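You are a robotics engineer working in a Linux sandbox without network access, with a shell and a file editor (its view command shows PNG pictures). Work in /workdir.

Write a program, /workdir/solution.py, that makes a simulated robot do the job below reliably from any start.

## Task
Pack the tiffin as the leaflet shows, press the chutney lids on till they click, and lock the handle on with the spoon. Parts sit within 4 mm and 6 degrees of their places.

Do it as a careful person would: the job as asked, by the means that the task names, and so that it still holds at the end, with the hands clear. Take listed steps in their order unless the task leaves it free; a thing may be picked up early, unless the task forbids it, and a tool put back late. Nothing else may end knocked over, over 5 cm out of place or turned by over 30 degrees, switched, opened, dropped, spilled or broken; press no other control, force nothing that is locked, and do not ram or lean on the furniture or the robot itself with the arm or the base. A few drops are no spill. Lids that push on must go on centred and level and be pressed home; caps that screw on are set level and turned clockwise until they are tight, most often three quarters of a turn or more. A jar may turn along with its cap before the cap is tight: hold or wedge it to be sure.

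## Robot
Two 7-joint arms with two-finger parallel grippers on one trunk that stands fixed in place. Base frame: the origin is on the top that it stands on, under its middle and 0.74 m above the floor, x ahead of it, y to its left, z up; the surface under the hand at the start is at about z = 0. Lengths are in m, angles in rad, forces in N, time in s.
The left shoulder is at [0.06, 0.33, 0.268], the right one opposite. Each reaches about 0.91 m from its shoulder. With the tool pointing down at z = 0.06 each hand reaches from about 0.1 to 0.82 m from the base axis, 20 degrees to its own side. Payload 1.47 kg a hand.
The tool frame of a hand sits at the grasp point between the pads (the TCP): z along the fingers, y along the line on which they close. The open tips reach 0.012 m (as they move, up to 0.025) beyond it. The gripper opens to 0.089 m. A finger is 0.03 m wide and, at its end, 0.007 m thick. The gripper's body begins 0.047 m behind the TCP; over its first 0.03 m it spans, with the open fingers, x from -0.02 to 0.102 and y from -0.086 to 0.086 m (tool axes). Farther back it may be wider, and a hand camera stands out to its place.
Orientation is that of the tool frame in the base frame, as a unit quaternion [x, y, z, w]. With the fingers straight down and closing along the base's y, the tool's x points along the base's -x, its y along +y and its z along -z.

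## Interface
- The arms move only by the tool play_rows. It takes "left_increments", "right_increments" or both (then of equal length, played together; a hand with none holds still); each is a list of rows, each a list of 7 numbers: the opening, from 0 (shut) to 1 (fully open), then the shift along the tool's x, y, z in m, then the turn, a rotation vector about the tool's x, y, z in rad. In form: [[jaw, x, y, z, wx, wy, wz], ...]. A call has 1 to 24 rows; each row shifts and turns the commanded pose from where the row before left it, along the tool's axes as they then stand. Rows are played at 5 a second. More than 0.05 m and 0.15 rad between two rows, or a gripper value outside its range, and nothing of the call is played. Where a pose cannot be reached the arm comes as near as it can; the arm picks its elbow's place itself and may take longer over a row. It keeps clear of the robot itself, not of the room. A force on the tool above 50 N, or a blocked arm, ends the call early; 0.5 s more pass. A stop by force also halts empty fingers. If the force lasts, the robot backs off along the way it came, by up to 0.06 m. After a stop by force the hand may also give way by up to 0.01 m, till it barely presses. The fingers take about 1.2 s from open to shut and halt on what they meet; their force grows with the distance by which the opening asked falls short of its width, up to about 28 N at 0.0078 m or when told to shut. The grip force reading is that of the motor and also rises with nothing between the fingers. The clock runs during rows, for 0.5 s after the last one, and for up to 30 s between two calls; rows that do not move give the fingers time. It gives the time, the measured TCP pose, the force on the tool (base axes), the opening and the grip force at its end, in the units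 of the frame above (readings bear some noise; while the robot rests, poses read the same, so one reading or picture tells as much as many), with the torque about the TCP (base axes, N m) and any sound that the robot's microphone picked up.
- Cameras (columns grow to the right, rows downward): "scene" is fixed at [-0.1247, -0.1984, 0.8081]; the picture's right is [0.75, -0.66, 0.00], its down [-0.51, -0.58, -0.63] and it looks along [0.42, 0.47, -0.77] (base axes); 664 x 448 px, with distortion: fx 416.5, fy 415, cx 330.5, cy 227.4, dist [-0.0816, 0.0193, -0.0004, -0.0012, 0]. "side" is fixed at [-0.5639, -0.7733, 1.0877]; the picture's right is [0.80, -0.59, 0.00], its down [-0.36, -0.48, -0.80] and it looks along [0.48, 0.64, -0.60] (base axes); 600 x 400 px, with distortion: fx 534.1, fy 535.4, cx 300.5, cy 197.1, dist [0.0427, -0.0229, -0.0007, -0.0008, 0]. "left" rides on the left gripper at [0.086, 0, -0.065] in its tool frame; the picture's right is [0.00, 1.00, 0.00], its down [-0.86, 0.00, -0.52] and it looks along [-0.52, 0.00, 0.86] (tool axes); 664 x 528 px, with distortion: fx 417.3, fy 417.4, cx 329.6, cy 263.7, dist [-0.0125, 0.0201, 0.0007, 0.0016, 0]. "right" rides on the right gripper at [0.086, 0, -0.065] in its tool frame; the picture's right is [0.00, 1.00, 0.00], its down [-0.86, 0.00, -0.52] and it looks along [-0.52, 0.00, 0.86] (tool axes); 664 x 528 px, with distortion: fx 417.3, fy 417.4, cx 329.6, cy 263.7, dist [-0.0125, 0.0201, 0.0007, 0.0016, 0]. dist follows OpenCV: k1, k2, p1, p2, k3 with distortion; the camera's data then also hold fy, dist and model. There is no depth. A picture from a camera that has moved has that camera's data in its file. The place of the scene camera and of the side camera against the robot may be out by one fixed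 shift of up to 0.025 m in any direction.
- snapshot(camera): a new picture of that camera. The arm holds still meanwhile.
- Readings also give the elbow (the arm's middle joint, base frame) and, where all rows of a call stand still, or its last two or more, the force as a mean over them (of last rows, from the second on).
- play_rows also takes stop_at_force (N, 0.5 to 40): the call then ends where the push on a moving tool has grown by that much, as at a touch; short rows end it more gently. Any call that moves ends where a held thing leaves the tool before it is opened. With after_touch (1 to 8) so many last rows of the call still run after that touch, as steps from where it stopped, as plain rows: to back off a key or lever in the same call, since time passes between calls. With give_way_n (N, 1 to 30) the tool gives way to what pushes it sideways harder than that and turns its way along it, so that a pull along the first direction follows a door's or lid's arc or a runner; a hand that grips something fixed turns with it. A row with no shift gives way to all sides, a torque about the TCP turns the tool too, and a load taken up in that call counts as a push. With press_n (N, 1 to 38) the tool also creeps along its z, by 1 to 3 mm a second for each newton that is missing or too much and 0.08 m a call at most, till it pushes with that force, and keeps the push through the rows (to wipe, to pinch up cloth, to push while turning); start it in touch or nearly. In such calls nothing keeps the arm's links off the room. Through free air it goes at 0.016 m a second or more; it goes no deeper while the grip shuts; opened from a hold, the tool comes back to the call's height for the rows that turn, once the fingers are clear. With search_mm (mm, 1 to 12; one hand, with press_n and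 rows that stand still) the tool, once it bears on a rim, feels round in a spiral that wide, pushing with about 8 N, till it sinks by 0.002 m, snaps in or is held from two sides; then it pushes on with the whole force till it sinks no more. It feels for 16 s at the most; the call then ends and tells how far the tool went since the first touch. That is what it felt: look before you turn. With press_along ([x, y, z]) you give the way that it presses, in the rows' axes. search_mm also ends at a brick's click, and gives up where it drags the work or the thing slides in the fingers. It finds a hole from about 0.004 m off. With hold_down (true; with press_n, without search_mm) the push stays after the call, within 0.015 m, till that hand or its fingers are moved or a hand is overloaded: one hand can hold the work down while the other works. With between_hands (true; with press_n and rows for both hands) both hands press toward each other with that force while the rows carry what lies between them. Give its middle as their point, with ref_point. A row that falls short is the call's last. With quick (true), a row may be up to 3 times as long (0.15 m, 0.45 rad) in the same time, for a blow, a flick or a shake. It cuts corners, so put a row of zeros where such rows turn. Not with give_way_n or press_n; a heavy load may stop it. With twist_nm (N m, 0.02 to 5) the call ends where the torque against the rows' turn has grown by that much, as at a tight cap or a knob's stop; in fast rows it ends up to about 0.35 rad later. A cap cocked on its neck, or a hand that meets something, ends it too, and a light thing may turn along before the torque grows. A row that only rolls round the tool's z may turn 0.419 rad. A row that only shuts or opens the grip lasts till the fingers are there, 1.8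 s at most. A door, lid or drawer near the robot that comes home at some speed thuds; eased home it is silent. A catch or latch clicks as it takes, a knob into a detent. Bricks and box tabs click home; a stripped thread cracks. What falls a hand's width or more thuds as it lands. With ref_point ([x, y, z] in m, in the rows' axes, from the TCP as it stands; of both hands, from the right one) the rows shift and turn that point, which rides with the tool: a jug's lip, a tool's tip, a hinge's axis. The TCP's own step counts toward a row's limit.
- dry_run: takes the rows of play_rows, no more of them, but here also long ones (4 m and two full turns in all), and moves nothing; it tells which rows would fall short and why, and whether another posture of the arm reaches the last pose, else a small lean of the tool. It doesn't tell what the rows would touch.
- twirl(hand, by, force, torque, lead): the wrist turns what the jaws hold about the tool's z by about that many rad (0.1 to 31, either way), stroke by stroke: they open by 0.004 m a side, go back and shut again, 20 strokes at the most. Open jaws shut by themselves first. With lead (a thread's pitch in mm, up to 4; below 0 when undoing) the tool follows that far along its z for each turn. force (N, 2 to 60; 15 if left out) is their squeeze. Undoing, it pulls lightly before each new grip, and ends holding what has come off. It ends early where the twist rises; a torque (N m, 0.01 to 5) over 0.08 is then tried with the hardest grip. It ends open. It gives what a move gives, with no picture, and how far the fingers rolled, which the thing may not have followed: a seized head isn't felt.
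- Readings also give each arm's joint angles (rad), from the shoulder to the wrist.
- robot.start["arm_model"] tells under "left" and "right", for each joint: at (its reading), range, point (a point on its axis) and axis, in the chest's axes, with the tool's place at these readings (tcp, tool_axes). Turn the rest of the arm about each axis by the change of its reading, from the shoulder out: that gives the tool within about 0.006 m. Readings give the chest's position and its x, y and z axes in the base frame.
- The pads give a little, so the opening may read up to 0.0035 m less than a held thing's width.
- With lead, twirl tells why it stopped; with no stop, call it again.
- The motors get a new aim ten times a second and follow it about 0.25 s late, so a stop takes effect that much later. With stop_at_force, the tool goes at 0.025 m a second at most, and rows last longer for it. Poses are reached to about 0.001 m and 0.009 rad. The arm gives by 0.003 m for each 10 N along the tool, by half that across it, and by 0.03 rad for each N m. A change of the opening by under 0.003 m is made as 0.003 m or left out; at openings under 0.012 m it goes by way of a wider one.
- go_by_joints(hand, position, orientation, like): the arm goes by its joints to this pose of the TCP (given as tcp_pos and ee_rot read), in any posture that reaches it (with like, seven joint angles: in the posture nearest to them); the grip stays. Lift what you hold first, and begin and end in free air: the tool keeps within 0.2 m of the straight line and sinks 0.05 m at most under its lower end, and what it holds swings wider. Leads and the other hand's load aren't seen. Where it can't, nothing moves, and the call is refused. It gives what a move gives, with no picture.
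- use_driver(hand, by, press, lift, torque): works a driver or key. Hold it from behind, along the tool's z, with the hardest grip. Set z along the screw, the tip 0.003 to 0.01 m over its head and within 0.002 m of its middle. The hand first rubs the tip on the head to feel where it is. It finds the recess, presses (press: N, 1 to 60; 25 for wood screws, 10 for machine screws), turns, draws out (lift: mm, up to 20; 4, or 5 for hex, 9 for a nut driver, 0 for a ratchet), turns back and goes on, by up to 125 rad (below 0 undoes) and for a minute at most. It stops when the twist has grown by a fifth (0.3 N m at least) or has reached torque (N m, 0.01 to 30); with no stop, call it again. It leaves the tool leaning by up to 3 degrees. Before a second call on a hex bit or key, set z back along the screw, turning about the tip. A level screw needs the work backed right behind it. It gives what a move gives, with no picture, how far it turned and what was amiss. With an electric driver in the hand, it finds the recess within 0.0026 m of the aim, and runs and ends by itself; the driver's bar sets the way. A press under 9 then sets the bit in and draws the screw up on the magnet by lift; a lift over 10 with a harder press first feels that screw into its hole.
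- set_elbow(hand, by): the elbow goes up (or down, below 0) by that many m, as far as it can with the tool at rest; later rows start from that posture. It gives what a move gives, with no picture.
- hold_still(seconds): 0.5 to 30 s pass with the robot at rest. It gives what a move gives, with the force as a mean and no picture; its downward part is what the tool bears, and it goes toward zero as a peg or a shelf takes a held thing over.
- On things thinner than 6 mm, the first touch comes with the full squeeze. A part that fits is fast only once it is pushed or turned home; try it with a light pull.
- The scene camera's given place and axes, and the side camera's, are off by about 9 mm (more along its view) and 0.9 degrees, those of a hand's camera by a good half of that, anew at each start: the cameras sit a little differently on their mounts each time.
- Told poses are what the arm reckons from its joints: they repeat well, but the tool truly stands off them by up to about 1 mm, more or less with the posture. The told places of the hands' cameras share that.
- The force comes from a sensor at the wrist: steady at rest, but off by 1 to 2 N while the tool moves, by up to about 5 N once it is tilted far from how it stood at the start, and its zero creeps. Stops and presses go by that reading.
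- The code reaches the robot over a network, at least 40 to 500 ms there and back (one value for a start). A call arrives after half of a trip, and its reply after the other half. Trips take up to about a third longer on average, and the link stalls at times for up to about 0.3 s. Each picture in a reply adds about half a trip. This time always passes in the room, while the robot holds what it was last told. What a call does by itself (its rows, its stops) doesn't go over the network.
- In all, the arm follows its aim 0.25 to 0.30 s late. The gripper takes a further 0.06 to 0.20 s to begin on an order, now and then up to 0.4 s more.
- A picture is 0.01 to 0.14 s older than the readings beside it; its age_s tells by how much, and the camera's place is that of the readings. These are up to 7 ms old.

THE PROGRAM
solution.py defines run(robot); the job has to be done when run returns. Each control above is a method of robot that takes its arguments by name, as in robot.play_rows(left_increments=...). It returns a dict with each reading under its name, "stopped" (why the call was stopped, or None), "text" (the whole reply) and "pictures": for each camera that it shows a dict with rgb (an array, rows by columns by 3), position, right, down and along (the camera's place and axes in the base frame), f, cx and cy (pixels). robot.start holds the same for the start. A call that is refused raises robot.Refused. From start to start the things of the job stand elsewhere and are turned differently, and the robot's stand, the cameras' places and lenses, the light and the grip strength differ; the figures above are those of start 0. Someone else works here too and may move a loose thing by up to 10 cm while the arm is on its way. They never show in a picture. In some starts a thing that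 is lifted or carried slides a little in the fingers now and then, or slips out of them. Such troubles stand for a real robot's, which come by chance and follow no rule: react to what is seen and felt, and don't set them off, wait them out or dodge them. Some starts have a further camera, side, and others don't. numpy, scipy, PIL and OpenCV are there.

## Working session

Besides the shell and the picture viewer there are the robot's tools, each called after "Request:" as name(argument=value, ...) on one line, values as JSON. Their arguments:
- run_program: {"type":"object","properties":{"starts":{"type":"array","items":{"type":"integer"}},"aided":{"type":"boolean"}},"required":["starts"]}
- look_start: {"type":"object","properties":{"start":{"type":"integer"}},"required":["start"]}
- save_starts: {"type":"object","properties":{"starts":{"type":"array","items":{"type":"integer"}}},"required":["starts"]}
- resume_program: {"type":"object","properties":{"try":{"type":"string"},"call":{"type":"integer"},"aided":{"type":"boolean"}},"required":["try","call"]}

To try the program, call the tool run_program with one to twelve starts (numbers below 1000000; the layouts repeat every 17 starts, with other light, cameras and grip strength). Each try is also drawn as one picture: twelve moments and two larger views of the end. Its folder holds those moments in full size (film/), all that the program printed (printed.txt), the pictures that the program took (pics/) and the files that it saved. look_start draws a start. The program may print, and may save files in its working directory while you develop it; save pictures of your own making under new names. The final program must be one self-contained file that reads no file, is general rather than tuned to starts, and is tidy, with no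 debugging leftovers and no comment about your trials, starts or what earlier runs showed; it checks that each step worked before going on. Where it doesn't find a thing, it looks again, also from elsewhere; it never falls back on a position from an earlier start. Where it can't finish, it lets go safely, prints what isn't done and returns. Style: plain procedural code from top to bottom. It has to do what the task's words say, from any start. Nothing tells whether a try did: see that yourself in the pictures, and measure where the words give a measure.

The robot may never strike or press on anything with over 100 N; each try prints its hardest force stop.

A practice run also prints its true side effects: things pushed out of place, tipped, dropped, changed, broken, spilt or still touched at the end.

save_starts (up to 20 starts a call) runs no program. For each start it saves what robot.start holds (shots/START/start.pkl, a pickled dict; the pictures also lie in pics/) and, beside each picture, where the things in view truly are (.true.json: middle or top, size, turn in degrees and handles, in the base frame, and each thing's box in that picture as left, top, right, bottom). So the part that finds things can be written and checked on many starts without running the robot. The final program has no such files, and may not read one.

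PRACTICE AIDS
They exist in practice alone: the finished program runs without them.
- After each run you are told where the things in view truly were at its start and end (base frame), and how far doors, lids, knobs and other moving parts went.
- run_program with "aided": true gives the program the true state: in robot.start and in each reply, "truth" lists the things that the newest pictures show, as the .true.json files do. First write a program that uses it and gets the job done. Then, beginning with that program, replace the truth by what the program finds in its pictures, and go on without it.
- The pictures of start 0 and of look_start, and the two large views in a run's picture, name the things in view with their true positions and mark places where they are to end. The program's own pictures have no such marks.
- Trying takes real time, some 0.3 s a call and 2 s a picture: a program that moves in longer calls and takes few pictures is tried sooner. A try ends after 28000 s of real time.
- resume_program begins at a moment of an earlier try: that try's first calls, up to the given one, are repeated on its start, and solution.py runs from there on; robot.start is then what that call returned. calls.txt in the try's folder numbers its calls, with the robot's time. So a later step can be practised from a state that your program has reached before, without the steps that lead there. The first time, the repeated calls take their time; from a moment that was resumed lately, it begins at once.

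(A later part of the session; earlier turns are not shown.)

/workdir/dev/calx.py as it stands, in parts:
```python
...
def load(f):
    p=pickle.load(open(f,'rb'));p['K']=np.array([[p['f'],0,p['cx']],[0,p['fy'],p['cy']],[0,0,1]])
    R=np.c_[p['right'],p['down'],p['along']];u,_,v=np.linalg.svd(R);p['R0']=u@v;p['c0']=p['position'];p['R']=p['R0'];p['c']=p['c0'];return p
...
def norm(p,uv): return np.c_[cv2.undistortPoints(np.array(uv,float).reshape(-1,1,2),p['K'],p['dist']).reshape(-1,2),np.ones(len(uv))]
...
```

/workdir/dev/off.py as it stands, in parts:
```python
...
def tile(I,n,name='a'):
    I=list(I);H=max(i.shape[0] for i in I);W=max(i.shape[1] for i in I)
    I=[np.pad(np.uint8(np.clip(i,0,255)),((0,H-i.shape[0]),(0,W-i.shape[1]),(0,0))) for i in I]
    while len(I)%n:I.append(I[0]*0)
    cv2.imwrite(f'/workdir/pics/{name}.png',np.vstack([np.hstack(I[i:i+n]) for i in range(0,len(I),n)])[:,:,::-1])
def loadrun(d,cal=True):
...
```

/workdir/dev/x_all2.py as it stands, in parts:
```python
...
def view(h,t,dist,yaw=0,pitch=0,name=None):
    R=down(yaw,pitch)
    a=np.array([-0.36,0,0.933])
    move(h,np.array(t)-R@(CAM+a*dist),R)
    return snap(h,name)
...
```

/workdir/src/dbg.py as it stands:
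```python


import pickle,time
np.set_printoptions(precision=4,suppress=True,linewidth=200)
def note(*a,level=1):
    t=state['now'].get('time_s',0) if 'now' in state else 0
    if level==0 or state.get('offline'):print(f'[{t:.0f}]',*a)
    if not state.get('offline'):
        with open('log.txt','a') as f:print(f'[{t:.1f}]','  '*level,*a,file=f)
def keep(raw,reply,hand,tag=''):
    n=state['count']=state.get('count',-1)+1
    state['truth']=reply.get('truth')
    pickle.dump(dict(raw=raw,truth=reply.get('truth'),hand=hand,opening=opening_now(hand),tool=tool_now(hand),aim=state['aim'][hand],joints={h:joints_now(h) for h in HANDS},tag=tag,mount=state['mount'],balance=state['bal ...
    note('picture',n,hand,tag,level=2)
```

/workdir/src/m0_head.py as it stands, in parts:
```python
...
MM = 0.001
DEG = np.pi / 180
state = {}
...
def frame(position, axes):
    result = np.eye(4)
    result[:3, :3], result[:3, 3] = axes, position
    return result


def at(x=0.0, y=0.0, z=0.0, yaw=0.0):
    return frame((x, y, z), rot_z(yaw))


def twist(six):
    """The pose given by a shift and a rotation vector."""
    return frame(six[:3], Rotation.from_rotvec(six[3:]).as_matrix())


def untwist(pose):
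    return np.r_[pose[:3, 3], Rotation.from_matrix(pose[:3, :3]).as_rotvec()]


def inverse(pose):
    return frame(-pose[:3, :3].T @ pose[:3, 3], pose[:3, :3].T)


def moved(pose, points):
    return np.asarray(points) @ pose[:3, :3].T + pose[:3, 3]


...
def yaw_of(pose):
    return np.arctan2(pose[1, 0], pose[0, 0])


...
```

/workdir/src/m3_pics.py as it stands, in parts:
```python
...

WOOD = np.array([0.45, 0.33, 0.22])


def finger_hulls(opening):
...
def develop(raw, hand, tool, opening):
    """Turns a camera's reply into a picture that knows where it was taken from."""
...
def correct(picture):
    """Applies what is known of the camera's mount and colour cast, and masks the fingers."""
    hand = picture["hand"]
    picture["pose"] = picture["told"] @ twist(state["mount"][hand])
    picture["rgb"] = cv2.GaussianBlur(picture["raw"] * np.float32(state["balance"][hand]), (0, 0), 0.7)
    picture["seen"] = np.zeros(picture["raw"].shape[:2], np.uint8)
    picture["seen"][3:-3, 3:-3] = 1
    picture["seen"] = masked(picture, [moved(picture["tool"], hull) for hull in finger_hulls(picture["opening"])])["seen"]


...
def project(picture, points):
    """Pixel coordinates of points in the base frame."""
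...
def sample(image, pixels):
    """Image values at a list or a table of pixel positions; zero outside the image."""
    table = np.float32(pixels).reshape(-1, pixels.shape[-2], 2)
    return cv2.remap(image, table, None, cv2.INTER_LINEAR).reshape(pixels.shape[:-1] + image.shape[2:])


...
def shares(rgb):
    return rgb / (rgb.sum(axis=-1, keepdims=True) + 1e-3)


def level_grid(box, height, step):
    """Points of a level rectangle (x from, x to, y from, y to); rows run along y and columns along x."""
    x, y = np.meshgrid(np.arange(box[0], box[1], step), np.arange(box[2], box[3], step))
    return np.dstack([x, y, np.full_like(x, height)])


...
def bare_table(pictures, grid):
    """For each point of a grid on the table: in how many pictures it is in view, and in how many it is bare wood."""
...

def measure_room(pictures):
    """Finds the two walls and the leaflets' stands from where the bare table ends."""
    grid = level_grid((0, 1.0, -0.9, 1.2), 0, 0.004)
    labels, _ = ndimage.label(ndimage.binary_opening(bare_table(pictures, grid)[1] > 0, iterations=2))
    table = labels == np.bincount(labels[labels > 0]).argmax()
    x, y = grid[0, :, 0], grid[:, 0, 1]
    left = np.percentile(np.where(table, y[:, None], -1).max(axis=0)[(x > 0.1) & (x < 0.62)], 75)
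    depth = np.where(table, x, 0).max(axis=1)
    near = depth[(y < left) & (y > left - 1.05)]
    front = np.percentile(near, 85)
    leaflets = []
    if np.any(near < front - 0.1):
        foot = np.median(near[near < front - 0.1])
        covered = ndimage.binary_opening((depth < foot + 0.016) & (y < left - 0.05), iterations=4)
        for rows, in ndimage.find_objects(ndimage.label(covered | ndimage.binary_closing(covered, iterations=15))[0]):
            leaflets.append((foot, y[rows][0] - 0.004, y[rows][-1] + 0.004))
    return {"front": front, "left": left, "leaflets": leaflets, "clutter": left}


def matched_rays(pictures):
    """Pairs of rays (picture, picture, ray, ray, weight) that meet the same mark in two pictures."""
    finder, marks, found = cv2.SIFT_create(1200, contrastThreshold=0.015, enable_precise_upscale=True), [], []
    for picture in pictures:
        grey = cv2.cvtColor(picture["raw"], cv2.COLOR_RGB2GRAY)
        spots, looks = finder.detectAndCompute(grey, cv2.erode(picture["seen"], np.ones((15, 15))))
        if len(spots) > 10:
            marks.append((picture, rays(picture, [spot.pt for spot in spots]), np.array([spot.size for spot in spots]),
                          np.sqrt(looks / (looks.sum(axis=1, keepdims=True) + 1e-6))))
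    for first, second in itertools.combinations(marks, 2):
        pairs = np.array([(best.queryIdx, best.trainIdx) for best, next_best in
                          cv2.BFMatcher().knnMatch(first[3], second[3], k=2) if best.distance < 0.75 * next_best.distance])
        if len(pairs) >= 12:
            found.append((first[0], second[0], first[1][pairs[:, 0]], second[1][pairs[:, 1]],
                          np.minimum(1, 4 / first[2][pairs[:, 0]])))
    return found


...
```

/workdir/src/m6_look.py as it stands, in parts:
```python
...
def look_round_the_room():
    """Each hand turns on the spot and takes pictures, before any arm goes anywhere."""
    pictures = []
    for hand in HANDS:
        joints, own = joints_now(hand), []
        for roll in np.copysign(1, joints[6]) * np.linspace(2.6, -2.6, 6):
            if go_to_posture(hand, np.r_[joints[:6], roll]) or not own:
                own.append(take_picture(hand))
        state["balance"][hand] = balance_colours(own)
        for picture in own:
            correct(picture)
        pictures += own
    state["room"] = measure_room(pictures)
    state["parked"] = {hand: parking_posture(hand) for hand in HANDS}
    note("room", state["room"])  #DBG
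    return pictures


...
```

```bash
cd /workdir && cat > src/m4_shapes.py <<'E'


# ---------------------------------------------------------------- the shapes of the parts (drawn in mm)

def ring(radius, z, other_radius=None, x=0.0):
    angles = np.linspace(0, 2 * np.pi, 73)
    return np.c_[x + radius * np.cos(angles), (other_radius or radius) * np.sin(angles), np.full(73, float(z))]


def oblong(x_from, x_to, y_from, y_to, z):
    return np.array([(x_from, y_from, z), (x_to, y_from, z), (x_to, y_to, z), (x_from, y_to, z), (x_from, y_from, z)])


def mirrored(line, signs=((1, 1), (-1, 1), (1, -1), (-1, -1))):
    return [np.array(line, float) * (x, y, 1) for x, y in signs]


def dotted(lines, gap):
    """Points along some lines, each with its line's direction: rows of x, y, z, dx, dy, dz."""
    rows = [np.zeros((0, 6))]
    for line in lines:
        line = np.array(line, float)
        steps = np.diff(line, axis=0)
        lengths = np.linalg.norm(steps, axis=1) + 1e-9
        ends = np.cumsum(lengths)
        count = max(1, round(ends[-1] / gap))
        along = (np.arange(count) + 0.5) * ends[-1] / count
        index = np.searchsorted(ends, along)
        ways = steps[index] / lengths[index, None]
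        rows.append(np.c_[line[index + 1] - ways * (ends[index] - along)[:, None], ways])
    return np.vstack(rows)


def shape(level, top, plan, patch, edges=(), details=(), bodies=(), period=0.0):
    """A kind of part.

    level: the height of its plainest outline; plan: discs (x, y, radius) that cover it from above;
    patch: lines along which it shows its colour; edges and details: its sharp upper edges;
    bodies: convex pieces that show as outlines; period: the turn after which it looks the same.
    """
    return {"level": level * MM, "top": top * MM, "plan": np.array(plan) * MM, "period": period,
            "patch": dotted([np.array(line) * MM for line in patch], 4 * MM)[:, :3],
            "edges": dotted([np.array(line) * MM for line in edges], 4 * MM),
            "details": dotted([np.array(line) * MM for line in details], 1.5 * MM),
            "bodies": [np.array(body) * MM for body in bodies]}


def tin_shape(height, dividers):
    ears = [line for y in (10.2, 12.2) for line in mirrored([(61, y, height - 3), (67.5, y, height - 3)])]
    return shape(height, height, [(0, 0, 60), (57, 0, 15), (-57, 0, 15)], [ring(35, height)],
                 edges=[ring(57, height), ring(60, height)] + dividers, details=ears, period=np.pi)


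DIVIDER = mirrored([(-52, 1, 24.5), (52, 1, 24.5)], ((1, 1), (1, -1)))
CROSS_DIVIDER = mirrored([(1, 4, 24.5), (1, 52, 24.5)])
UPRIGHTS = mirrored([(x, y, z) for x in (61.5, 64.5)
                     for y, z in ((-9, 3), (-9, 170), (-4, 179), (4, 179), (9, 170), (9, 3))], ((1, 1), (-1, 1)))
SHAPES = {
    "carrier": shape(3, 3, [(0, 0, 66)], [ring(40, 3)], edges=[ring(65, 3)[3:34], ring(65, 3)[39:70]],
                     details=mirrored(oblong(61.5, 64.5, -4, 4, 179), ((1, 1), (-1, 1))), bodies=UPRIGHTS, period=np.pi),
    "two-part tin": tin_shape(50, DIVIDER),
    "four-part tin": tin_shape(50, DIVIDER + CROSS_DIVIDER),
    "cover": tin_shape(18, []),
    "handle": shape(2.5, 49, [(x, 0, 20) for x in (-60, -30, 0, 30, 60)] + [(0, 28, 16), (0, -28, 16)],
                    mirrored([(35, 8, 2.5), (55, 8, 2.5)]),
                    edges=mirrored([(14, 16, 2.5), (71, 16, 2.5)]) + mirrored([(76, 0, 2.5), (76, 12, 2.5)])
                    + mirrored([(11, 19, 2.5), (11, 37, 2.5)]),
                    details=mirrored(oblong(60, 66, -10.3, 10.3, 2.5), ((1, 1), (-1, 1))), period=np.pi),
    "spoon": shape(2.5, 7, [(x, 0, 8) for x in range(-88, 50, 16)] + [(64, 0, 15), (80, 0, 15)],
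                   [[(-80, 0, 2.5), (85, 0, 2.5)]],
                   edges=mirrored([(-88, 4.5, 2.5), (48, 4.5, 2.5)], ((1, 1), (1, -1))),
                   details=[ring(22, 6.5, 14, 72), [(-88.5, 4.5, 2.5), (-94, 2, 2.5), (-94, -2, 2.5), (-88.5, -4.5, 2.5)]],
                   period=2 * np.pi),
    "roll": shape(11, 22, [(x, 0, 17) for x in (-30, -10, 10, 30)], [oblong(-32, 32, -6, 6, 15)],
                  bodies=[np.vstack([ring(11, x, 14, 11)[:, ::-1] for x in (-42, 42)])], period=np.pi),
    "laddu": shape(15.5, 31, [(0, 0, 17)], [ring(9, 15.5)],
                   bodies=[np.vstack([ring(16.3 * np.cos(angle), 15.5 + 15.5 * np.sin(angle))[::2]
                                      for angle in np.linspace(-1.45, 1.45, 17)])]),
    "pot": shape(28, 28, [(0, 0, 20)], [ring(13, 28)], edges=[ring(18.5, 28)],
                 bodies=[np.vstack([ring(20, 0), ring(20, 28)])]),
    "lid": shape(10, 10.5, [(0, 0, 23)], [ring(15, 10.5)],
                 bodies=[np.vstack([ring(23, 0), ring(23, 9.5), ring(22, 10.5)])]),
}
TINTS = {"steel": (0.345, 0.335, 0.045, 0.03), "yellow": (0.47, 0.363, 0.04, 0.022), "orange": (0.55, 0.33, 0.045, 0.03),
         "red": (0.62, 0.21, 0.09, 0.05), "green": (0.29, 0.47, 0.07, 0.07)}
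E
cat > src/m5_fit.py <<'E'


# ---------------------------------------------------------------- finding parts in pictures

def likeness(rgb, tint):
    red, green, red_spread, green_spread = TINTS[tint]
    colour = shares(rgb)
    return np.exp(-0.5 * (((colour[..., 0] - red) / red_spread) ** 2 + ((colour[..., 1] - green) / green_spread) ** 2))


def edge_field(rgb, faint):
    """The way across the edge at each pixel as a doubled angle; its length nears 1 where the edge is plain."""
    across, down = (cv2.Scharr(rgb, cv2.CV_32F, *order, scale=1 / 32) for order in ((1, 0), (0, 1)))
    xx, yy, xy = (cv2.transform(a * b, np.ones((1, 3))) for a, b in ((across, across), (down, down), (across, down)))
    return np.dstack([xx - yy, 2 * xy]) / (xx + yy + faint ** 2)[..., None]


def doubled(normals):
    return np.c_[normals[:, 0] ** 2 - normals[:, 1] ** 2, 2 * normals[:, 0] * normals[:, 1]]


def behind_wall(points, eye, pose, height):
    """Which points the round wall of a tin, or of the stack, hides from the eye."""
    start = moved(inverse(pose), points)
    way = moved(inverse(pose), eye) - start
    a, b = (way[:, :2] ** 2).sum(axis=1) + 1e-12, (way[:, :2] * start[:, :2]).sum(axis=1)
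    root = b * b - a * ((start[:, :2] ** 2).sum(axis=1) - 0.0585 ** 2)
    crossings = (-b + np.sqrt(np.maximum(root, 0)) * np.array([[1], [-1]])) / a
    return (root > 0) & np.any((crossings > 0) & (start[:, 2] + crossings * way[:, 2] < height), axis=0)


def edges_in_view(form, pose, picture):
    """The edge points of a part that a picture shows, in the part's frame, and the way across each in the picture."""
    outlines = []
    for body in form["bodies"]:
        corners = cv2.convexHull(np.float32(project(picture, moved(pose, body))), returnPoints=False).ravel()
        outlines.append(body[np.r_[corners, corners[0]]])
    edges = np.vstack([form["edges"], form["details"], dotted(outlines, 2 * MM if len(outlines) == 1 else 10 * MM)])
    points, eye = moved(pose, edges[:, :3]), picture["pose"][:3, 3]
    pixels = project(picture, points)
    along = project(picture, moved(pose, edges[:, :3] + 0.2 * MM * edges[:, 3:])) - pixels
    shown = sample(picture["seen"], pixels) > 0
    for wall in picture.get("walls", []) + ([(pose, form["top"] - MM)] if form["plan"][0, 2] == 60 * MM else []):
        shown &= ~behind_wall(points, eye, *wall)
    normals = along[:, ::-1] * (1, -1) / (np.linalg.norm(along, axis=1, keepdims=True) + 1e-9)
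    return edges[shown, :3], normals[shown]


def views_of(form, pose, pictures):
    views = [(picture, *edges_in_view(form, pose, picture)) for picture in pictures]
    return [view for view in views if len(view[1]) >= 8]


def edge_scores(views, poses):
    """How well the edges agree with the pictures, from 0 to 1, for each of several nearby poses."""
    total = np.zeros(len(poses))
    for picture, points, normals in views:
        pixels = project(picture, points @ poses[:, :3, :3].transpose(0, 2, 1) + poses[:, None, :3, 3])
        total += (sample(picture["field"], pixels) * doubled(normals)).sum(axis=(1, 2))
    return total / max(16, sum(len(points) for _, points, _ in views))


def edge_score(form, pose, pictures):
    return edge_scores(views_of(form, pose, pictures), pose[None])[0]


def tint_score(form, tint, pose, pictures):
    values = [np.zeros(1)]
    for picture in pictures:
        pixels = project(picture, moved(pose, form["patch"]))
        values.append(likeness(sample(picture["rgb"], pixels), tint)[sample(picture["seen"], pixels) > 0])
    return np.concatenate(values).mean()


def nearest_edges(picture, pixels, normals, reach):
    """How far along each normal the picture's edge lies, in pixels, and how plain it is."""
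    steps = np.arange(-2 * reach - 1, 2 * reach + 1.1, 0.25)
    profile = sample(picture["rgb"], pixels[:, None] + steps[:, None] * normals[:, None])
    slope = np.linalg.norm(ndimage.gaussian_filter1d(profile, 2, axis=1, order=1, mode="nearest"), axis=2) * 4
    before, here, after = slope[:, :-2], slope[:, 1:-1], slope[:, 2:]
    merit = ((here >= before) & (here > after)) * here / (here + 12) * np.exp(-0.5 * (steps[1:-1] / reach) ** 2)
    best = (np.arange(len(pixels)), merit.argmax(axis=1))
    between = (after[best] - before[best]) / (2 * (2 * here[best] - before[best] - after[best]) + 1e-6)
    return steps[1:-1][best[1]] + 0.25 * np.clip(between, -1, 1), (merit[best] > 0) * here[best] ** 2 / (here[best] ** 2 + 40)


def fit(form, pose, pictures, spread, pivot=None):
    """Moves a part's pose until its edges lie on those of the pictures.

    spread is how far it may be off: three shifts and three turns in the axes of pivot.
    """
    pivot, spread = pose if pivot is None else pivot, np.array(spread) + 1e-7
    rest = inverse(pivot) @ pose
    views, chance, six = views_of(form, pose, pictures), np.random.default_rng(0), np.zeros(6)
    for width in (1, 0.7, 0.4, 0.25, 0.15, 0.08):
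        tries = six + np.vstack([np.zeros(6), chance.normal(size=(300, 6))]) * spread * width
        poses = np.tile(np.eye(4), (len(tries), 1, 1))
        poses[:, :3, 3], poses[:, :3, :3] = tries[:, :3], Rotation.from_rotvec(tries[:, 3:]).as_matrix()
        six = tries[(edge_scores(views, pivot @ poses @ rest) - 0.003 * ((tries / spread) ** 2).sum(axis=1)).argmax()]
    for reach in (2.5, 2, 1.5, 1.5):
        poses = [pivot @ twist(six + change) @ rest for change in np.vstack([np.zeros(6), np.diag(spread) * 0.01])]
        rows = [np.zeros((0, 8))]
        for picture, points, normals in views_of(form, poses[0], pictures):
            pixels = np.array([project(picture, moved(nearby, points)) for nearby in poses])
            slopes = ((pixels[1:] - pixels[0]) * normals).sum(axis=2).T * 100
            rows.append(np.column_stack([slopes, *nearest_edges(picture, pixels[0], normals, reach)]))
        rows, step = np.vstack(rows), np.zeros(6)
        for _ in range(5):
            weight = rows[:, 7] / (1 + ((rows[:, 6] - rows[:, :6] @ step) / (0.5 * reach)) ** 2)
            weighted = rows[:, :6].T * weight
            step = np.linalg.solve(weighted @ rows[:, :6] + np.eye(6), weighted @ rows[:, 6] - six / spread)
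        six = six + step * spread
    return pivot @ twist(six) @ rest


def level_spread(form, shift, rise=0.0):
    return shift, shift, rise, 0, 0, shift / 0.06 if form["period"] else 0


def best_views(pictures, pose, count=5):
    """The pictures that see a place from nearest and steepest."""
    def cost(picture):
        way = picture["pose"][:3, 3] - pose[:3, 3]
        return way @ way / way[2]
    near = moved(pose, ring(0.03, 0.02)[::9])
    return sorted((picture for picture in pictures if sample(picture["seen"], project(picture, near)).mean() > 0.6),
                  key=cost)[:count]


def likely_places(form, tint, pictures, box, floor, count):
    """Rough poses at which the pictures, laid flat at the part's height, show its outline and its colour."""
    step = 1.5 * MM
    size = int((np.hypot(*form["plan"][:, :2].T) + form["plan"][:, 2]).max() / step) + 3
    grid = level_grid(np.add(box, np.array([-1, 1, -1, 1]) * size * step), floor + form["level"], step).astype(np.float32)
    layers, weights = np.zeros(grid.shape, np.float32), np.full(grid.shape[:2], 0.05, np.float32)
    for picture in pictures:
        eye = picture["pose"][:3, 3]
        near = np.ix_(abs(grid[:, 0, 1] - eye[1]) < 0.4, abs(grid[0, :, 0] - eye[0]) < 0.4)
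        if min(grid[near].shape) < 3:
            continue
        pixels = project(picture, grid[near])
        flat = cv2.GaussianBlur(sample(picture["rgb"], pixels), (0, 0), 0.6)
        weight = sample(picture["seen"], pixels) * ((eye[2] - grid[0, 0, 2]) / np.linalg.norm(grid[near] - eye, axis=2)) ** 4
        layers[near] += np.dstack([edge_field(flat, 8), likeness(flat, tint)]) * weight[..., None]
        weights[near] += weight
    layers = cv2.split(layers / weights[..., None])
    outlines = [body[np.r_[corners, corners[0]]] for body in form["bodies"]
                for corners in [cv2.convexHull(np.float32(body[:, :2]), returnPoints=False).ravel()]]
    edges = form["edges"][abs(form["edges"][:, 2] - form["level"]) < 2 * MM]
    edges = dotted(outlines, 2 * MM) if len(outlines) == 1 else np.vstack(
        [edges, form["details"][(abs(form["details"][:, 2] - form["level"]) < 5 * MM) & (len(form["plan"]) > 3)][::2]])
    best, best_yaw = np.zeros(weights.shape), np.zeros(weights.shape)
    for yaw in np.arange(0, form["period"], 2 / size) if len(form["plan"]) > 3 else [0.0]:
        stencil = np.zeros((2 * size + 1, 2 * size + 1, 3), np.float32)
        cells = np.int32(np.round(moved(at(yaw=yaw), edges[:, :3]) / step)) + size
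        np.add.at(stencil[..., :2], (cells[:, 1], cells[:, 0]), -doubled(moved(at(yaw=yaw), edges[:, 3:])) / len(cells))
        cells = np.int32(np.round(moved(at(yaw=yaw), form["patch"]) / step)) + size
        np.add.at(stencil[..., 2], (cells[:, 1], cells[:, 0]), 1 / len(cells))
        first, second, colour = (cv2.filter2D(layer, -1, mask, borderType=cv2.BORDER_CONSTANT)
                                 for layer, mask in zip(layers, cv2.split(stencil)))
        score = (first + second) * (colour + 0.1)
        best_yaw[score > best] = yaw
        best = np.maximum(best, score)
    peaks = np.argwhere((best == ndimage.maximum_filter(best, 15)) & (best > 0.04))
    peaks = sorted(map(tuple, peaks), key=lambda peak: -best[peak])[:count]
    return [at(*grid[peak][:2], floor, best_yaw[peak]) for peak in peaks]


def detect(kind, tint, pictures, box, floor, count):
    """Sightings (score, pose) of a kind of part that stands on a level at height floor within a box, best first."""
    form, found = SHAPES[kind], []
    for pose in likely_places(form, tint, pictures, box, floor, count):
        near = best_views(pictures, pose)
        if form["period"] and len(form["plan"]) <= 3:
            pose = fit(form, pose, near, (2 * MM, 2 * MM, 0, 0, 0, 0))
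            pose = max((pose @ at(yaw=yaw) for yaw in np.arange(0, np.pi, 1.5 * DEG)),
                       key=lambda turned: edge_score(form, turned, near[:3]))
        pose = fit(form, pose, near, level_spread(form, 1.5 * MM, 0.3 * MM))
        score = edge_score(form, pose, near) * min(1, 1.6 * tint_score(form, tint, pose, near))
        if kind.endswith("tin"):
            crossed = edge_score(dict(form, edges=CROSS_EDGES, details=CROSS_EDGES[:0]), pose, near) > 0.3
            score *= crossed == (kind == "four-part tin")
        found.append((score, pose))
    return sorted(found, key=lambda sighting: -sighting[0])
E
python3 - <<'E'
s=open('/workdir/src/m4_shapes.py').read()
s=s.replace('UPRIGHTS = mirrored','CROSS_EDGES = dotted([line * MM for line in CROSS_DIVIDER], 3 * MM)\nUPRIGHTS = mirrored')
open('/workdir/src/m4_shapes.py','w').write(s)
s=open('/workdir/src/m3_pics.py').read()
s=s.replace('''    picture["seen"] = np.zeros(''','''    picture["field"] = edge_field(picture["rgb"], 6)
    picture["seen"] = np.zeros(''')
open('/workdir/src/m3_pics.py','w').write(s)
E
cat >> dev/off.py <<'E'
def draw(p,items,zoom=3,pad=15,size=None):
    px=[project(p,moved(pose,edges_in_view(SHAPES[k],pose,p)[0])) for k,pose in items];A=np.vstack(px)
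    lo=np.maximum(A.min(0)-pad,0).astype(int);hi=np.minimum(A.max(0)+pad,[664,528]).astype(int)
    if size:zoom=size/max(hi-lo)
    im=cv2.resize(p['raw'][lo[1]:hi[1],lo[0]:hi[0]],None,fx=zoom,fy=zoom,interpolation=cv2.INTER_CUBIC)
    for a,c in zip(px,itertools.cycle([(255,0,255),(0,80,255),(0,255,255)])):
        for u in a: cv2.circle(im,tuple(np.int32(((u-lo+0.5)*zoom-0.5)*16).tolist()),18,c,-1,cv2.LINE_AA,4)
    return im[::-1,::-1]
E
cat > /tmp/t.py <<'E'
exec(open('dev/off.py').read())
W=[('carrier','steel',0,1,'carrier'),('two-part tin','steel',0,2,'two-'),('four-part tin','steel',0,1,'four-'),('cover','steel',0,1,'cover'),('handle','steel',0,1,'handle'),('spoon','steel',.016,1,'spoon'),('roll','yellow',.004,2,'roll'),('laddu','orange',.004,4,'laddu'),('pot','red',0,1,'tomato'),('pot','green',0,1,'mint'),('lid','red',0,1,'lid'),('lid','green',0,1,'lid')]
for d in sorted(glob.glob('runs/011*'))[int(sys.argv[1]):int(sys.argv[2])]:
    P,T=loadrun(d);r=measure_room(P);box=(0.03,r['front'],r['left']-1.1,r['left']);print(d,np.round([r['front'],r['left']],3),np.round(r['leaflets'],3).tolist())
    t=time.time();out=[]
    for k,tint,z,n,key in W:
        f=detect(k,tint,P,box,z,n+4);s=f'{k[:4]}'
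        for sc,p in f[:n]:
            o=min([o for o in T if key in o['name']],key=lambda o:np.linalg.norm(p[:2,3]-o['centre'][:2]));per=SHAPES[k]['period']/DEG
            e=np.linalg.norm(p[:2,3]-o['centre'][:2])*1000
            s+=f' {sc:.2f}/{e:.1f}'+(f'/{(yaw_of(p)/DEG-o["yaw"]+per/2)%per-per/2:.0f}' if per else '')
        out.append(s+f' ({f[n][0] if len(f)>n else 0:.2f})')
    print('  ',' '.join(out),round(time.time()-t))
E
python3 /tmp/t.py 0 3
```

```text
runs/011_start18 [0.74  0.812] [[0.548, -0.904, -0.256], [0.548, 0.104, 0.524]]
   carr 0.76/0.9/0 (0.50) two- 0.84/0.9/-0 0.84/1.4/-0 (0.29) four 0.85/1.1/0 (0.00) cove 0.86/0.5/0 (0.33) hand 0.87/0.9/-0 (0.26) spoo 0.95/1.0/-0 (0.45) roll 0.80/0.8/0 0.80/0.9/0 (0.13) ladd 0.86/0.1 0.86/0.2 0.84/0.3 0.84/0.4 (0.12) pot 0.68/0.5 (0.24) pot 0.76/0.5 (0.42) lid 0.77/293.3 (0.48) lid 0.78/1.1 (0.53) 44
runs/011_start19 [0.74  0.708] [[0.548, -0.904, -0.352], [0.548, 0.0, 0.42]]
   carr 0.82/0.6/-0 (0.54) two- 0.84/0.7/-0 0.84/1.1/-0 (0.30) four 0.80/1.5/0 (0.00) cove 0.92/1.0/0 (0.27) hand 0.83/0.6/0 (0.27) spoo 0.96/1.3/0 (0.40) roll 0.82/1.2/0 0.77/1.0/0 (0.16) ladd 0.87/1.2 0.86/1.0 0.86/1.3 0.86/1.0 (0.08) pot 0.80/1.6 (0.48) pot 0.62/1.2 (0.37) lid 0.81/271.9 (0.54) lid 0.81/1.5 (0.34) 44
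runs/011_start21 [0.692 0.612] [[0.496, -0.904, -0.46], [0.496, -0.036, 0.324]]
   carr 0.78/1.1/-0 (0.37) two- 0.86/1.7/0 0.79/0.8/-0 (0.27) four 0.84/0.6/-0 (0.00) cove 0.93/1.3/0 (0.31) hand 0.85/1.2/-0 (0.23) spoo 0.95/0.5/-0 (0.51) roll 0.82/0.2/-0 0.80/0.6/-0 (0.17) ladd 0.86/0.1 0.85/0.3 0.85/0.7 0.85/0.6 (0.09) pot 0.72/0.9 (0.52) pot 0.76/0.5 (0.39) lid 0.84/178.0 (0.52) lid 0.76/0.4 (0.60) 42
```

```bash
cd /workdir && python3 - <<'E'
s=open('src/m3_pics.py').read()
a=s.index('def measure_room');b=s.index('def matched_rays')
s=s[:a]+'''def measure_room(pictures):
    """Finds the two walls and the leaflets' stands from where the bare table ends."""
    grid = level_grid(ROOM_BOX, 0, ROOM_STEP)
    views, bare = bare_table(pictures, grid)
    labels, _ = ndimage.label(ndimage.binary_opening(bare > 0.3 * views, iterations=2))
    table = labels == np.bincount(labels[labels > 0]).argmax()
    x, y = grid[0, :, 0], grid[:, 0, 1]
    left = np.percentile(np.where(table, y[:, None], -1).max(axis=0)[(x > 0.1) & (x < 0.62)], 80)
    depth = np.where(table, x, 0).max(axis=1)
    near = depth[(y < left) & (y > left - 1.05)]
    front = np.percentile(near, 88)
    leaflets = []
    if np.any(near < front - 0.1):
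        foot = np.median(near[near < front - 0.1])
        covered = ndimage.binary_opening((depth < foot + 0.018) & (y < left - 0.15), iterations=4)
        for rows, in ndimage.find_objects(ndimage.label(covered | ndimage.binary_closing(covered, iterations=8))[0]):
            if len(y[rows]) * ROOM_STEP > 0.15:
                leaflets.append((foot, y[rows][0] - ROOM_STEP, y[rows][-1] + ROOM_STEP))
    return {"front": front, "left": left, "leaflets": leaflets, "clutter": left, "bare": bare > 0.6 * views}


'''+s[b:]
s=s.replace('WOOD = np.array([0.45, 0.33, 0.22])','WOOD = np.array([0.45, 0.33, 0.22])\nROOM_BOX = (0, 1.0, -0.9, 1.2)\nROOM_STEP = 0.004')
open('src/m3_pics.py','w').write(s)
s=open('src/m6_look.py').read()
s=s.replace('note("room", state["room"])','note("room", [state["room"][key] for key in ("front", "left", "leaflets")])')
open('src/m6_look.py','w').write(s)
s=open('/tmp/t.py').read()
s=s.replace("print(d,np.round([r['front'],r['left']],3),np.round(r['leaflets'],3).tolist())","print(d,*[(np.round([r['front'],r['left']],3).tolist(),np.round(r['leaflets'],3).ravel()[2:].tolist()) for r in (measure_room(P[:12]),r)])").replace('detect(k,tint,P,','detect(k,tint,P[12:],')
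open('/tmp/t.py','w').write(s)
E
export OMP_NUM_THREADS=1; (python3 /tmp/t.py 2 6 > /tmp/o1 & python3 /tmp/t.py 6 11 > /tmp/o2; wait); cat /tmp/o1 /tmp/o2
cat > /tmp/t2.py <<'E'
exec(open('dev/off.py').read())
state['mount']={'left':np.array([3.7,-2.95,4.05,-7.7,0.3,6.0])/1000,'right':np.array([-0.23,-3.53,-3.97,6.3,1.77,4.13])/1000}
I=[]
for f,h,k,key,w in [('007_start12/tin1','left','two-part tin','two',.004),('007_start12/cov0','left','cover','cover',.004),('007_start12/han0','left','handle','handle',.0136),('005_start12/sp0','right','spoon','spoon',.0888),('008_start12/lid2','right','lid','lid',.045),('008_start12/pot','left','pot','mint',.039),('008_start12/roll','right','roll','roll',.026),('008_start12/laddu','right','laddu','laddu',.032),('005_start12/car1','left','carrier','carrier',.0888)]:
    r=pickle.load(open(f'runs/{f}.pkl','rb'));p=develop(r,h,frame(*r['tcp']),w)
    o=min([o for o in r['truth'] if key in o['name']],key=lambda o:np.linalg.norm(o['centre']-r['tcp'][0]))
    T=at(*o['centre'],o['yaw']*DEG)@at(z=-o['size'][2]/2)
    F=fit(SHAPES[k],T,[p],(1*MM,1*MM,1*MM,.01,.01,.01))
    print(k,(untwist(inverse(T)@F)*1000).round(1),edge_score(SHAPES[k],F,[p]).round(2))
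    I.append(draw(p,[(k,F)],size=640 if len(I)<3 else 500))
tile(I,3)
E
python3 /tmp/t2.py
```

```text
runs/011_start21 ([0.688, 0.612], [-0.452, 0.496, -0.1, 0.336]) ([0.692, 0.612], [-0.452, 0.496, -0.1, 0.332])
   carr 0.72/1.2/-0 (0.45) two- 0.82/1.8/0 0.76/0.9/-0 (0.29) four 0.83/0.6/-0 (0.00) cove 0.84/1.3/0 (0.24) hand 0.74/0.9/-0 (0.22) spoo 0.92/0.3/-0 (0.47) roll 0.81/0.6/-0 0.80/0.4/-0 (0.15) ladd 0.84/0.2 0.84/0.7 0.83/0.8 0.82/0.2 (0.06) pot 0.74/0.5 (0.25) pot 0.75/0.7 (0.34) lid 0.78/177.5 (0.43) lid 0.75/0.3 (0.50) 38
runs/011_start23 ([0.74, 0.512], [-0.552, 0.544, -0.196, 0.24]) ([0.74, 0.512], [-0.552, 0.544, -0.196, 0.228])
   carr 0.75/0.2/1 (0.45) two- 0.84/0.9/0 0.69/0.7/0 (0.28) four 0.82/1.0/0 (0.00) cove 0.83/0.7/-0 (0.21) hand 0.85/0.7/-0 (0.21) spoo 0.94/0.2/-0 (0.47) roll 0.86/0.9/-0 0.83/0.8/0 (0.20) ladd 0.84/0.7 0.83/0.5 0.83/0.8 0.72/0.4 (0.07) pot 0.79/0.4 (0.16) pot 0.70/1.1 (0.23) lid 0.70/480.9 (0.44) lid 0.85/1.0 (0.39) 37
runs/011_start25 ([0.74, 0.608], [-0.452, 0.548, -0.096, 0.344]) ([0.74, 0.612], [-0.452, 0.548, -0.096, 0.328])
   carr 0.74/0.7/-0 (0.47) two- 0.84/0.5/0 0.80/0.5/0 (0.27) four 0.78/0.5/-0 (0.00) cove 0.84/0.8/0 (0.25) hand 0.82/1.8/-0 (0.19) spoo 0.86/0.7/-0 (0.42) roll 0.83/1.5/-0 0.83/1.3/-0 (0.18) ladd 0.83/1.0 0.80/1.3 0.80/0.9 0.79/1.2 (0.10) pot 0.71/2.4 (0.36) pot 0.77/1.2 (0.35) lid 0.69/97.6 (0.41) lid 0.75/0.3 (0.51) 36
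runs/011_start26 ([0.744, 0.608], [-0.452, 0.548, -0.1, 0.34]) ([0.74, 0.612], [-0.452, 0.548, -0.1, 0.328])
   carr 0.71/1.3/-0 (0.51) two- 0.80/1.1/1 0.79/0.8/-0 (0.27) four 0.79/1.7/0 (0.00) cove 0.82/1.6/0 (0.27) hand 0.63/1.3/-0 (0.20) spoo 0.95/1.3/-0 (0.36) roll 0.82/1.1/-0 0.77/1.6/0 (0.22) ladd 0.84/1.1 0.83/1.4 0.83/1.4 0.81/1.1 (0.11) pot 0.78/0.9 (0.29) pot 0.75/1.3 (0.32) lid 0.77/104.9 (0.46) lid 0.83/0.9 (0.52) 36
runs/011_start28 ([0.74, 0.56], [-0.504, 0.544, -0.148, 0.296]) ([0.74, 0.56], [-0.504, 0.544, -0.148, 0.276])
   carr 0.76/0.5/-0 (0.48) two- 0.87/1.0/-0 0.79/1.1/0 (0.26) four 0.83/0.9/0 (0.00) cove 0.85/1.6/0 (0.25) hand 0.91/0.1/-0 (0.20) spoo 0.95/0.8/-0 (0.57) roll 0.84/0.6/-0 0.83/0.6/-0 (0.19) ladd 0.85/0.7 0.85/0.5 0.84/0.6 0.83/0.6 (0.08) pot 0.57/0.7 (0.21) pot 0.80/0.4 (0.18) lid 0.83/412.4 (0.36) lid 0.82/1.1 (0.40) 38
runs/011_start30 ([0.688, 0.656], [-0.4, 0.496, -0.048, 0.392]) ([0.688, 0.66], [-0.4, 0.496, -0.048, 0.376])
   carr 0.80/0.9/-0 (0.42) two- 0.82/1.5/-0 0.72/1.2/-0 (0.23) four 0.82/1.6/0 (0.00) cove 0.78/0.6/0 (0.23) hand 0.86/0.7/0 (0.23) spoo 0.96/1.3/-0 (0.50) roll 0.76/0.7/0 0.76/0.7/0 (0.17) ladd 0.85/0.5 0.85/0.7 0.84/0.4 0.84/0.7 (0.07) pot 0.78/0.9 (0.32) pot 0.68/0.7 (0.22) lid 0.78/126.6 (0.34) lid 0.85/0.7 (0.38) 36
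runs/011_start32 ([0.74, 0.812], [-0.252, 0.548, 0.1, 0.54]) ([0.74, 0.812], [-0.252, 0.544, 0.1, 0.532])
   carr 0.76/1.2/-0 (0.45) two- 0.80/0.8/0 0.67/0.3/0 (0.24) four 0.73/1.5/-0 (0.00) cove 0.79/1.1/2 (0.26) hand 0.80/0.9/0 (0.24) spoo 0.94/0.6/-0 (0.51) roll 0.80/0.4/-0 0.76/0.8/-0 (0.10) ladd 0.88/0.5 0.87/0.6 0.86/0.5 0.86/1.1 (0.09) pot 0.65/0.4 (0.27) pot 0.79/1.3 (0.33) lid 0.78/146.2 (0.28) lid 0.77/0.7 (0.53) 36
runs/011_start33 ([0.74, 0.508], [-0.552, 0.544, -0.196, 0.232]) ([0.74, 0.508], [-0.552, 0.544, -0.2, 0.224])
   carr 0.71/1.3/1 (0.48) two- 0.81/2.0/-0 0.80/1.7/0 (0.29) four 0.78/0.9/0 (0.00) cove 0.79/2.3/-0 (0.27) hand 0.76/0.7/0 (0.21) spoo 0.81/0.2/-1 (0.39) roll 0.83/1.1/0 0.72/0.9/0 (0.19) ladd 0.85/0.3 0.85/0.6 0.84/0.6 0.82/0.7 (0.06) pot 0.53/1.1 (0.20) pot 0.63/1.0 (0.24) lid 0.82/223.8 (0.37) lid 0.77/1.0 (0.34) 36
runs/011_start34 ([0.688, 0.86], [-0.2, 0.496, 0.152, 0.58]) ([0.688, 0.86], [-0.2, 0.496, 0.152, 0.58])
   carr 0.75/0.4/-0 (0.44) two- 0.71/0.9/-0 0.64/1.4/0 (0.27) four 0.72/1.2/-0 (0.00) cove 0.76/0.8/2 (0.30) hand 0.83/0.6/0 (0.23) spoo 0.94/0.6/0 (0.52) roll 0.82/0.3/-0 0.78/0.6/-0 (0.12) ladd 0.85/0.3 0.84/0.2 0.83/0.3 0.83/0.2 (0.10) pot 0.76/0.6 (0.41) pot 0.75/0.9 (0.33) lid 0.82/0.8 (0.53) lid 0.81/0.5 (0.42) 37
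two-part tin [-0.8 -0.2  0.1 -8.7 -2.9  6.4] 0.82
cover [-0.1  0.1 -0.5 -1.1 -0.3  2.9] 0.6
handle [-0.9  0.1  0.  -9.5  0.  -3.1] 0.96
spoon [ 0.1 -0.1  0.7  0.1  5.7  1.4] 0.98
lid [-0.8  0.5 -0.9  0.8 -3.1 -0.2] 0.87
pot [  3.3  -0.5  -2.3  -4.8 -23.4   0.6] 0.92
roll [ -0.7   0.2   0.2  -1.3   7.  -37. ] 0.61
laddu [ 0.4 -0.3  0.6  0.9  1.4  0.1] 0.72
carrier [-0.2 -0.6 -0.6 -1.7 -0.7  6.8] 0.83
```

View /workdir/pics/a.png

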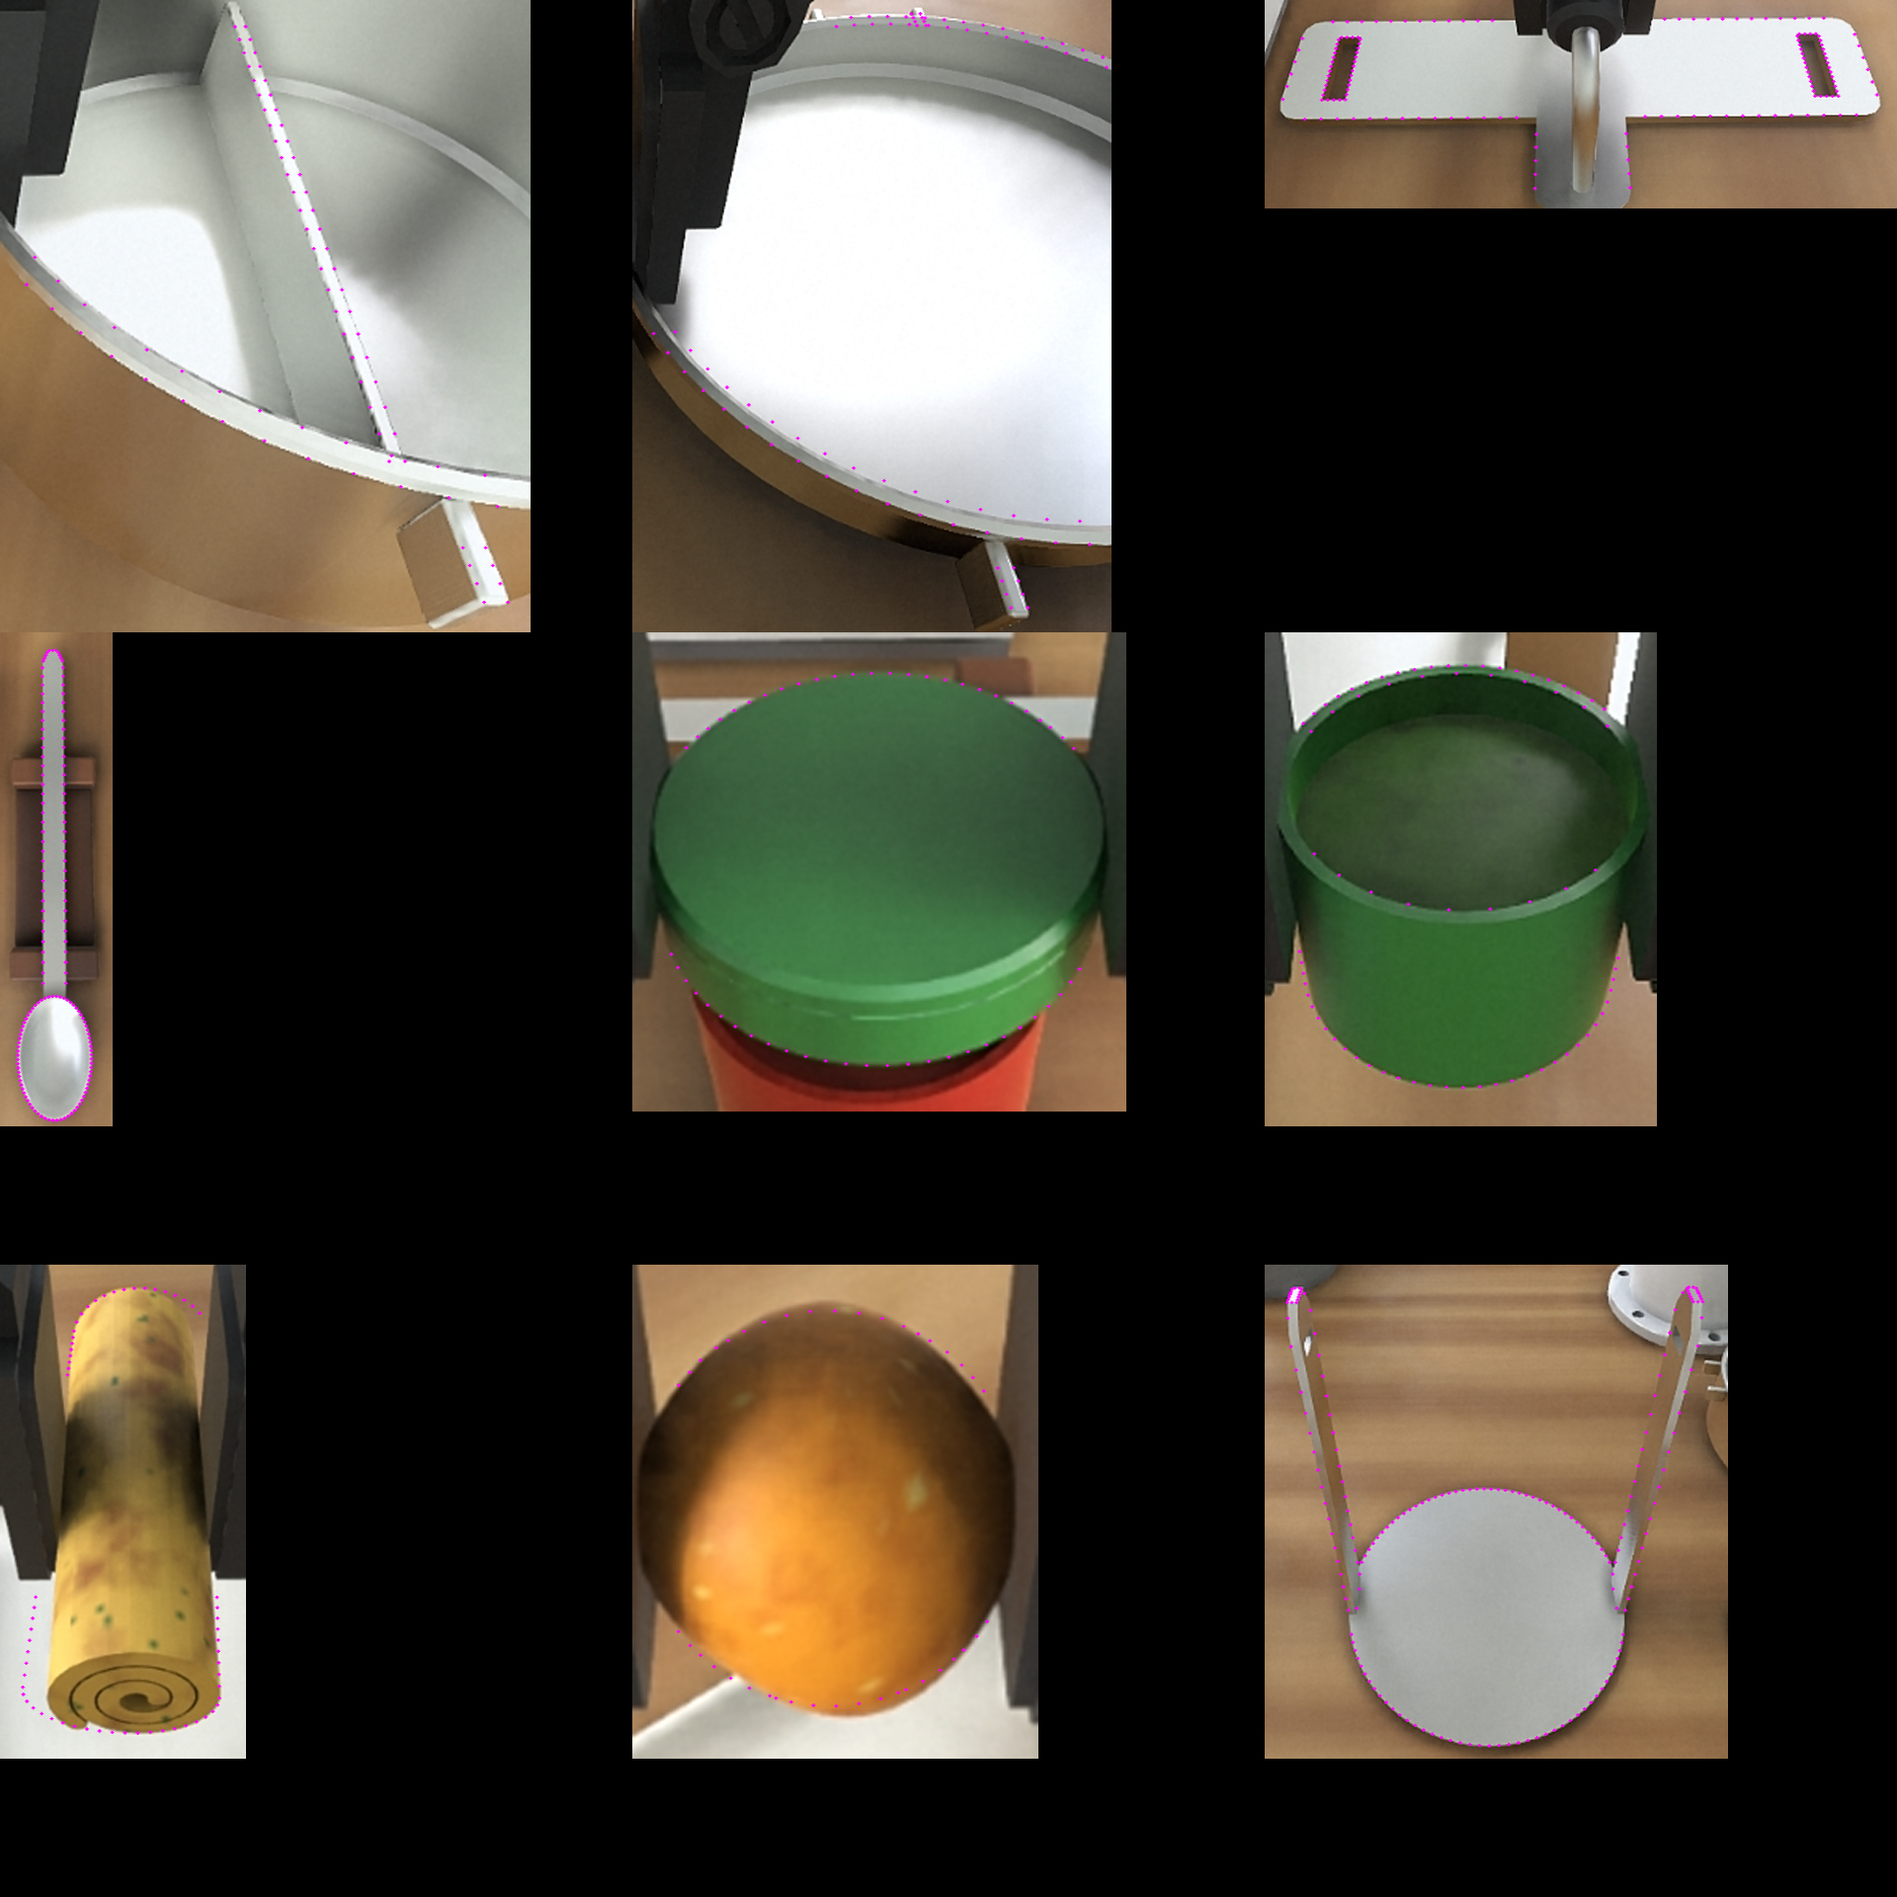

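```bash
cd /workdir && cat > /tmp/t3.py <<'E'
exec(open('dev/off.py').read())
I=[]
for n in ('l22','l01','l02','l11'):
    r=pickle.load(open(f'runs/002_start0/{n}.pkl','rb'));I.append(cv2.resize(r['rgb'][::-1,::-1],None,fx=1.5,fy=1.5,interpolation=cv2.INTER_CUBIC))
tile(I,2)
E
python3 /tmp/t3.py
```

```text
(no output)
```

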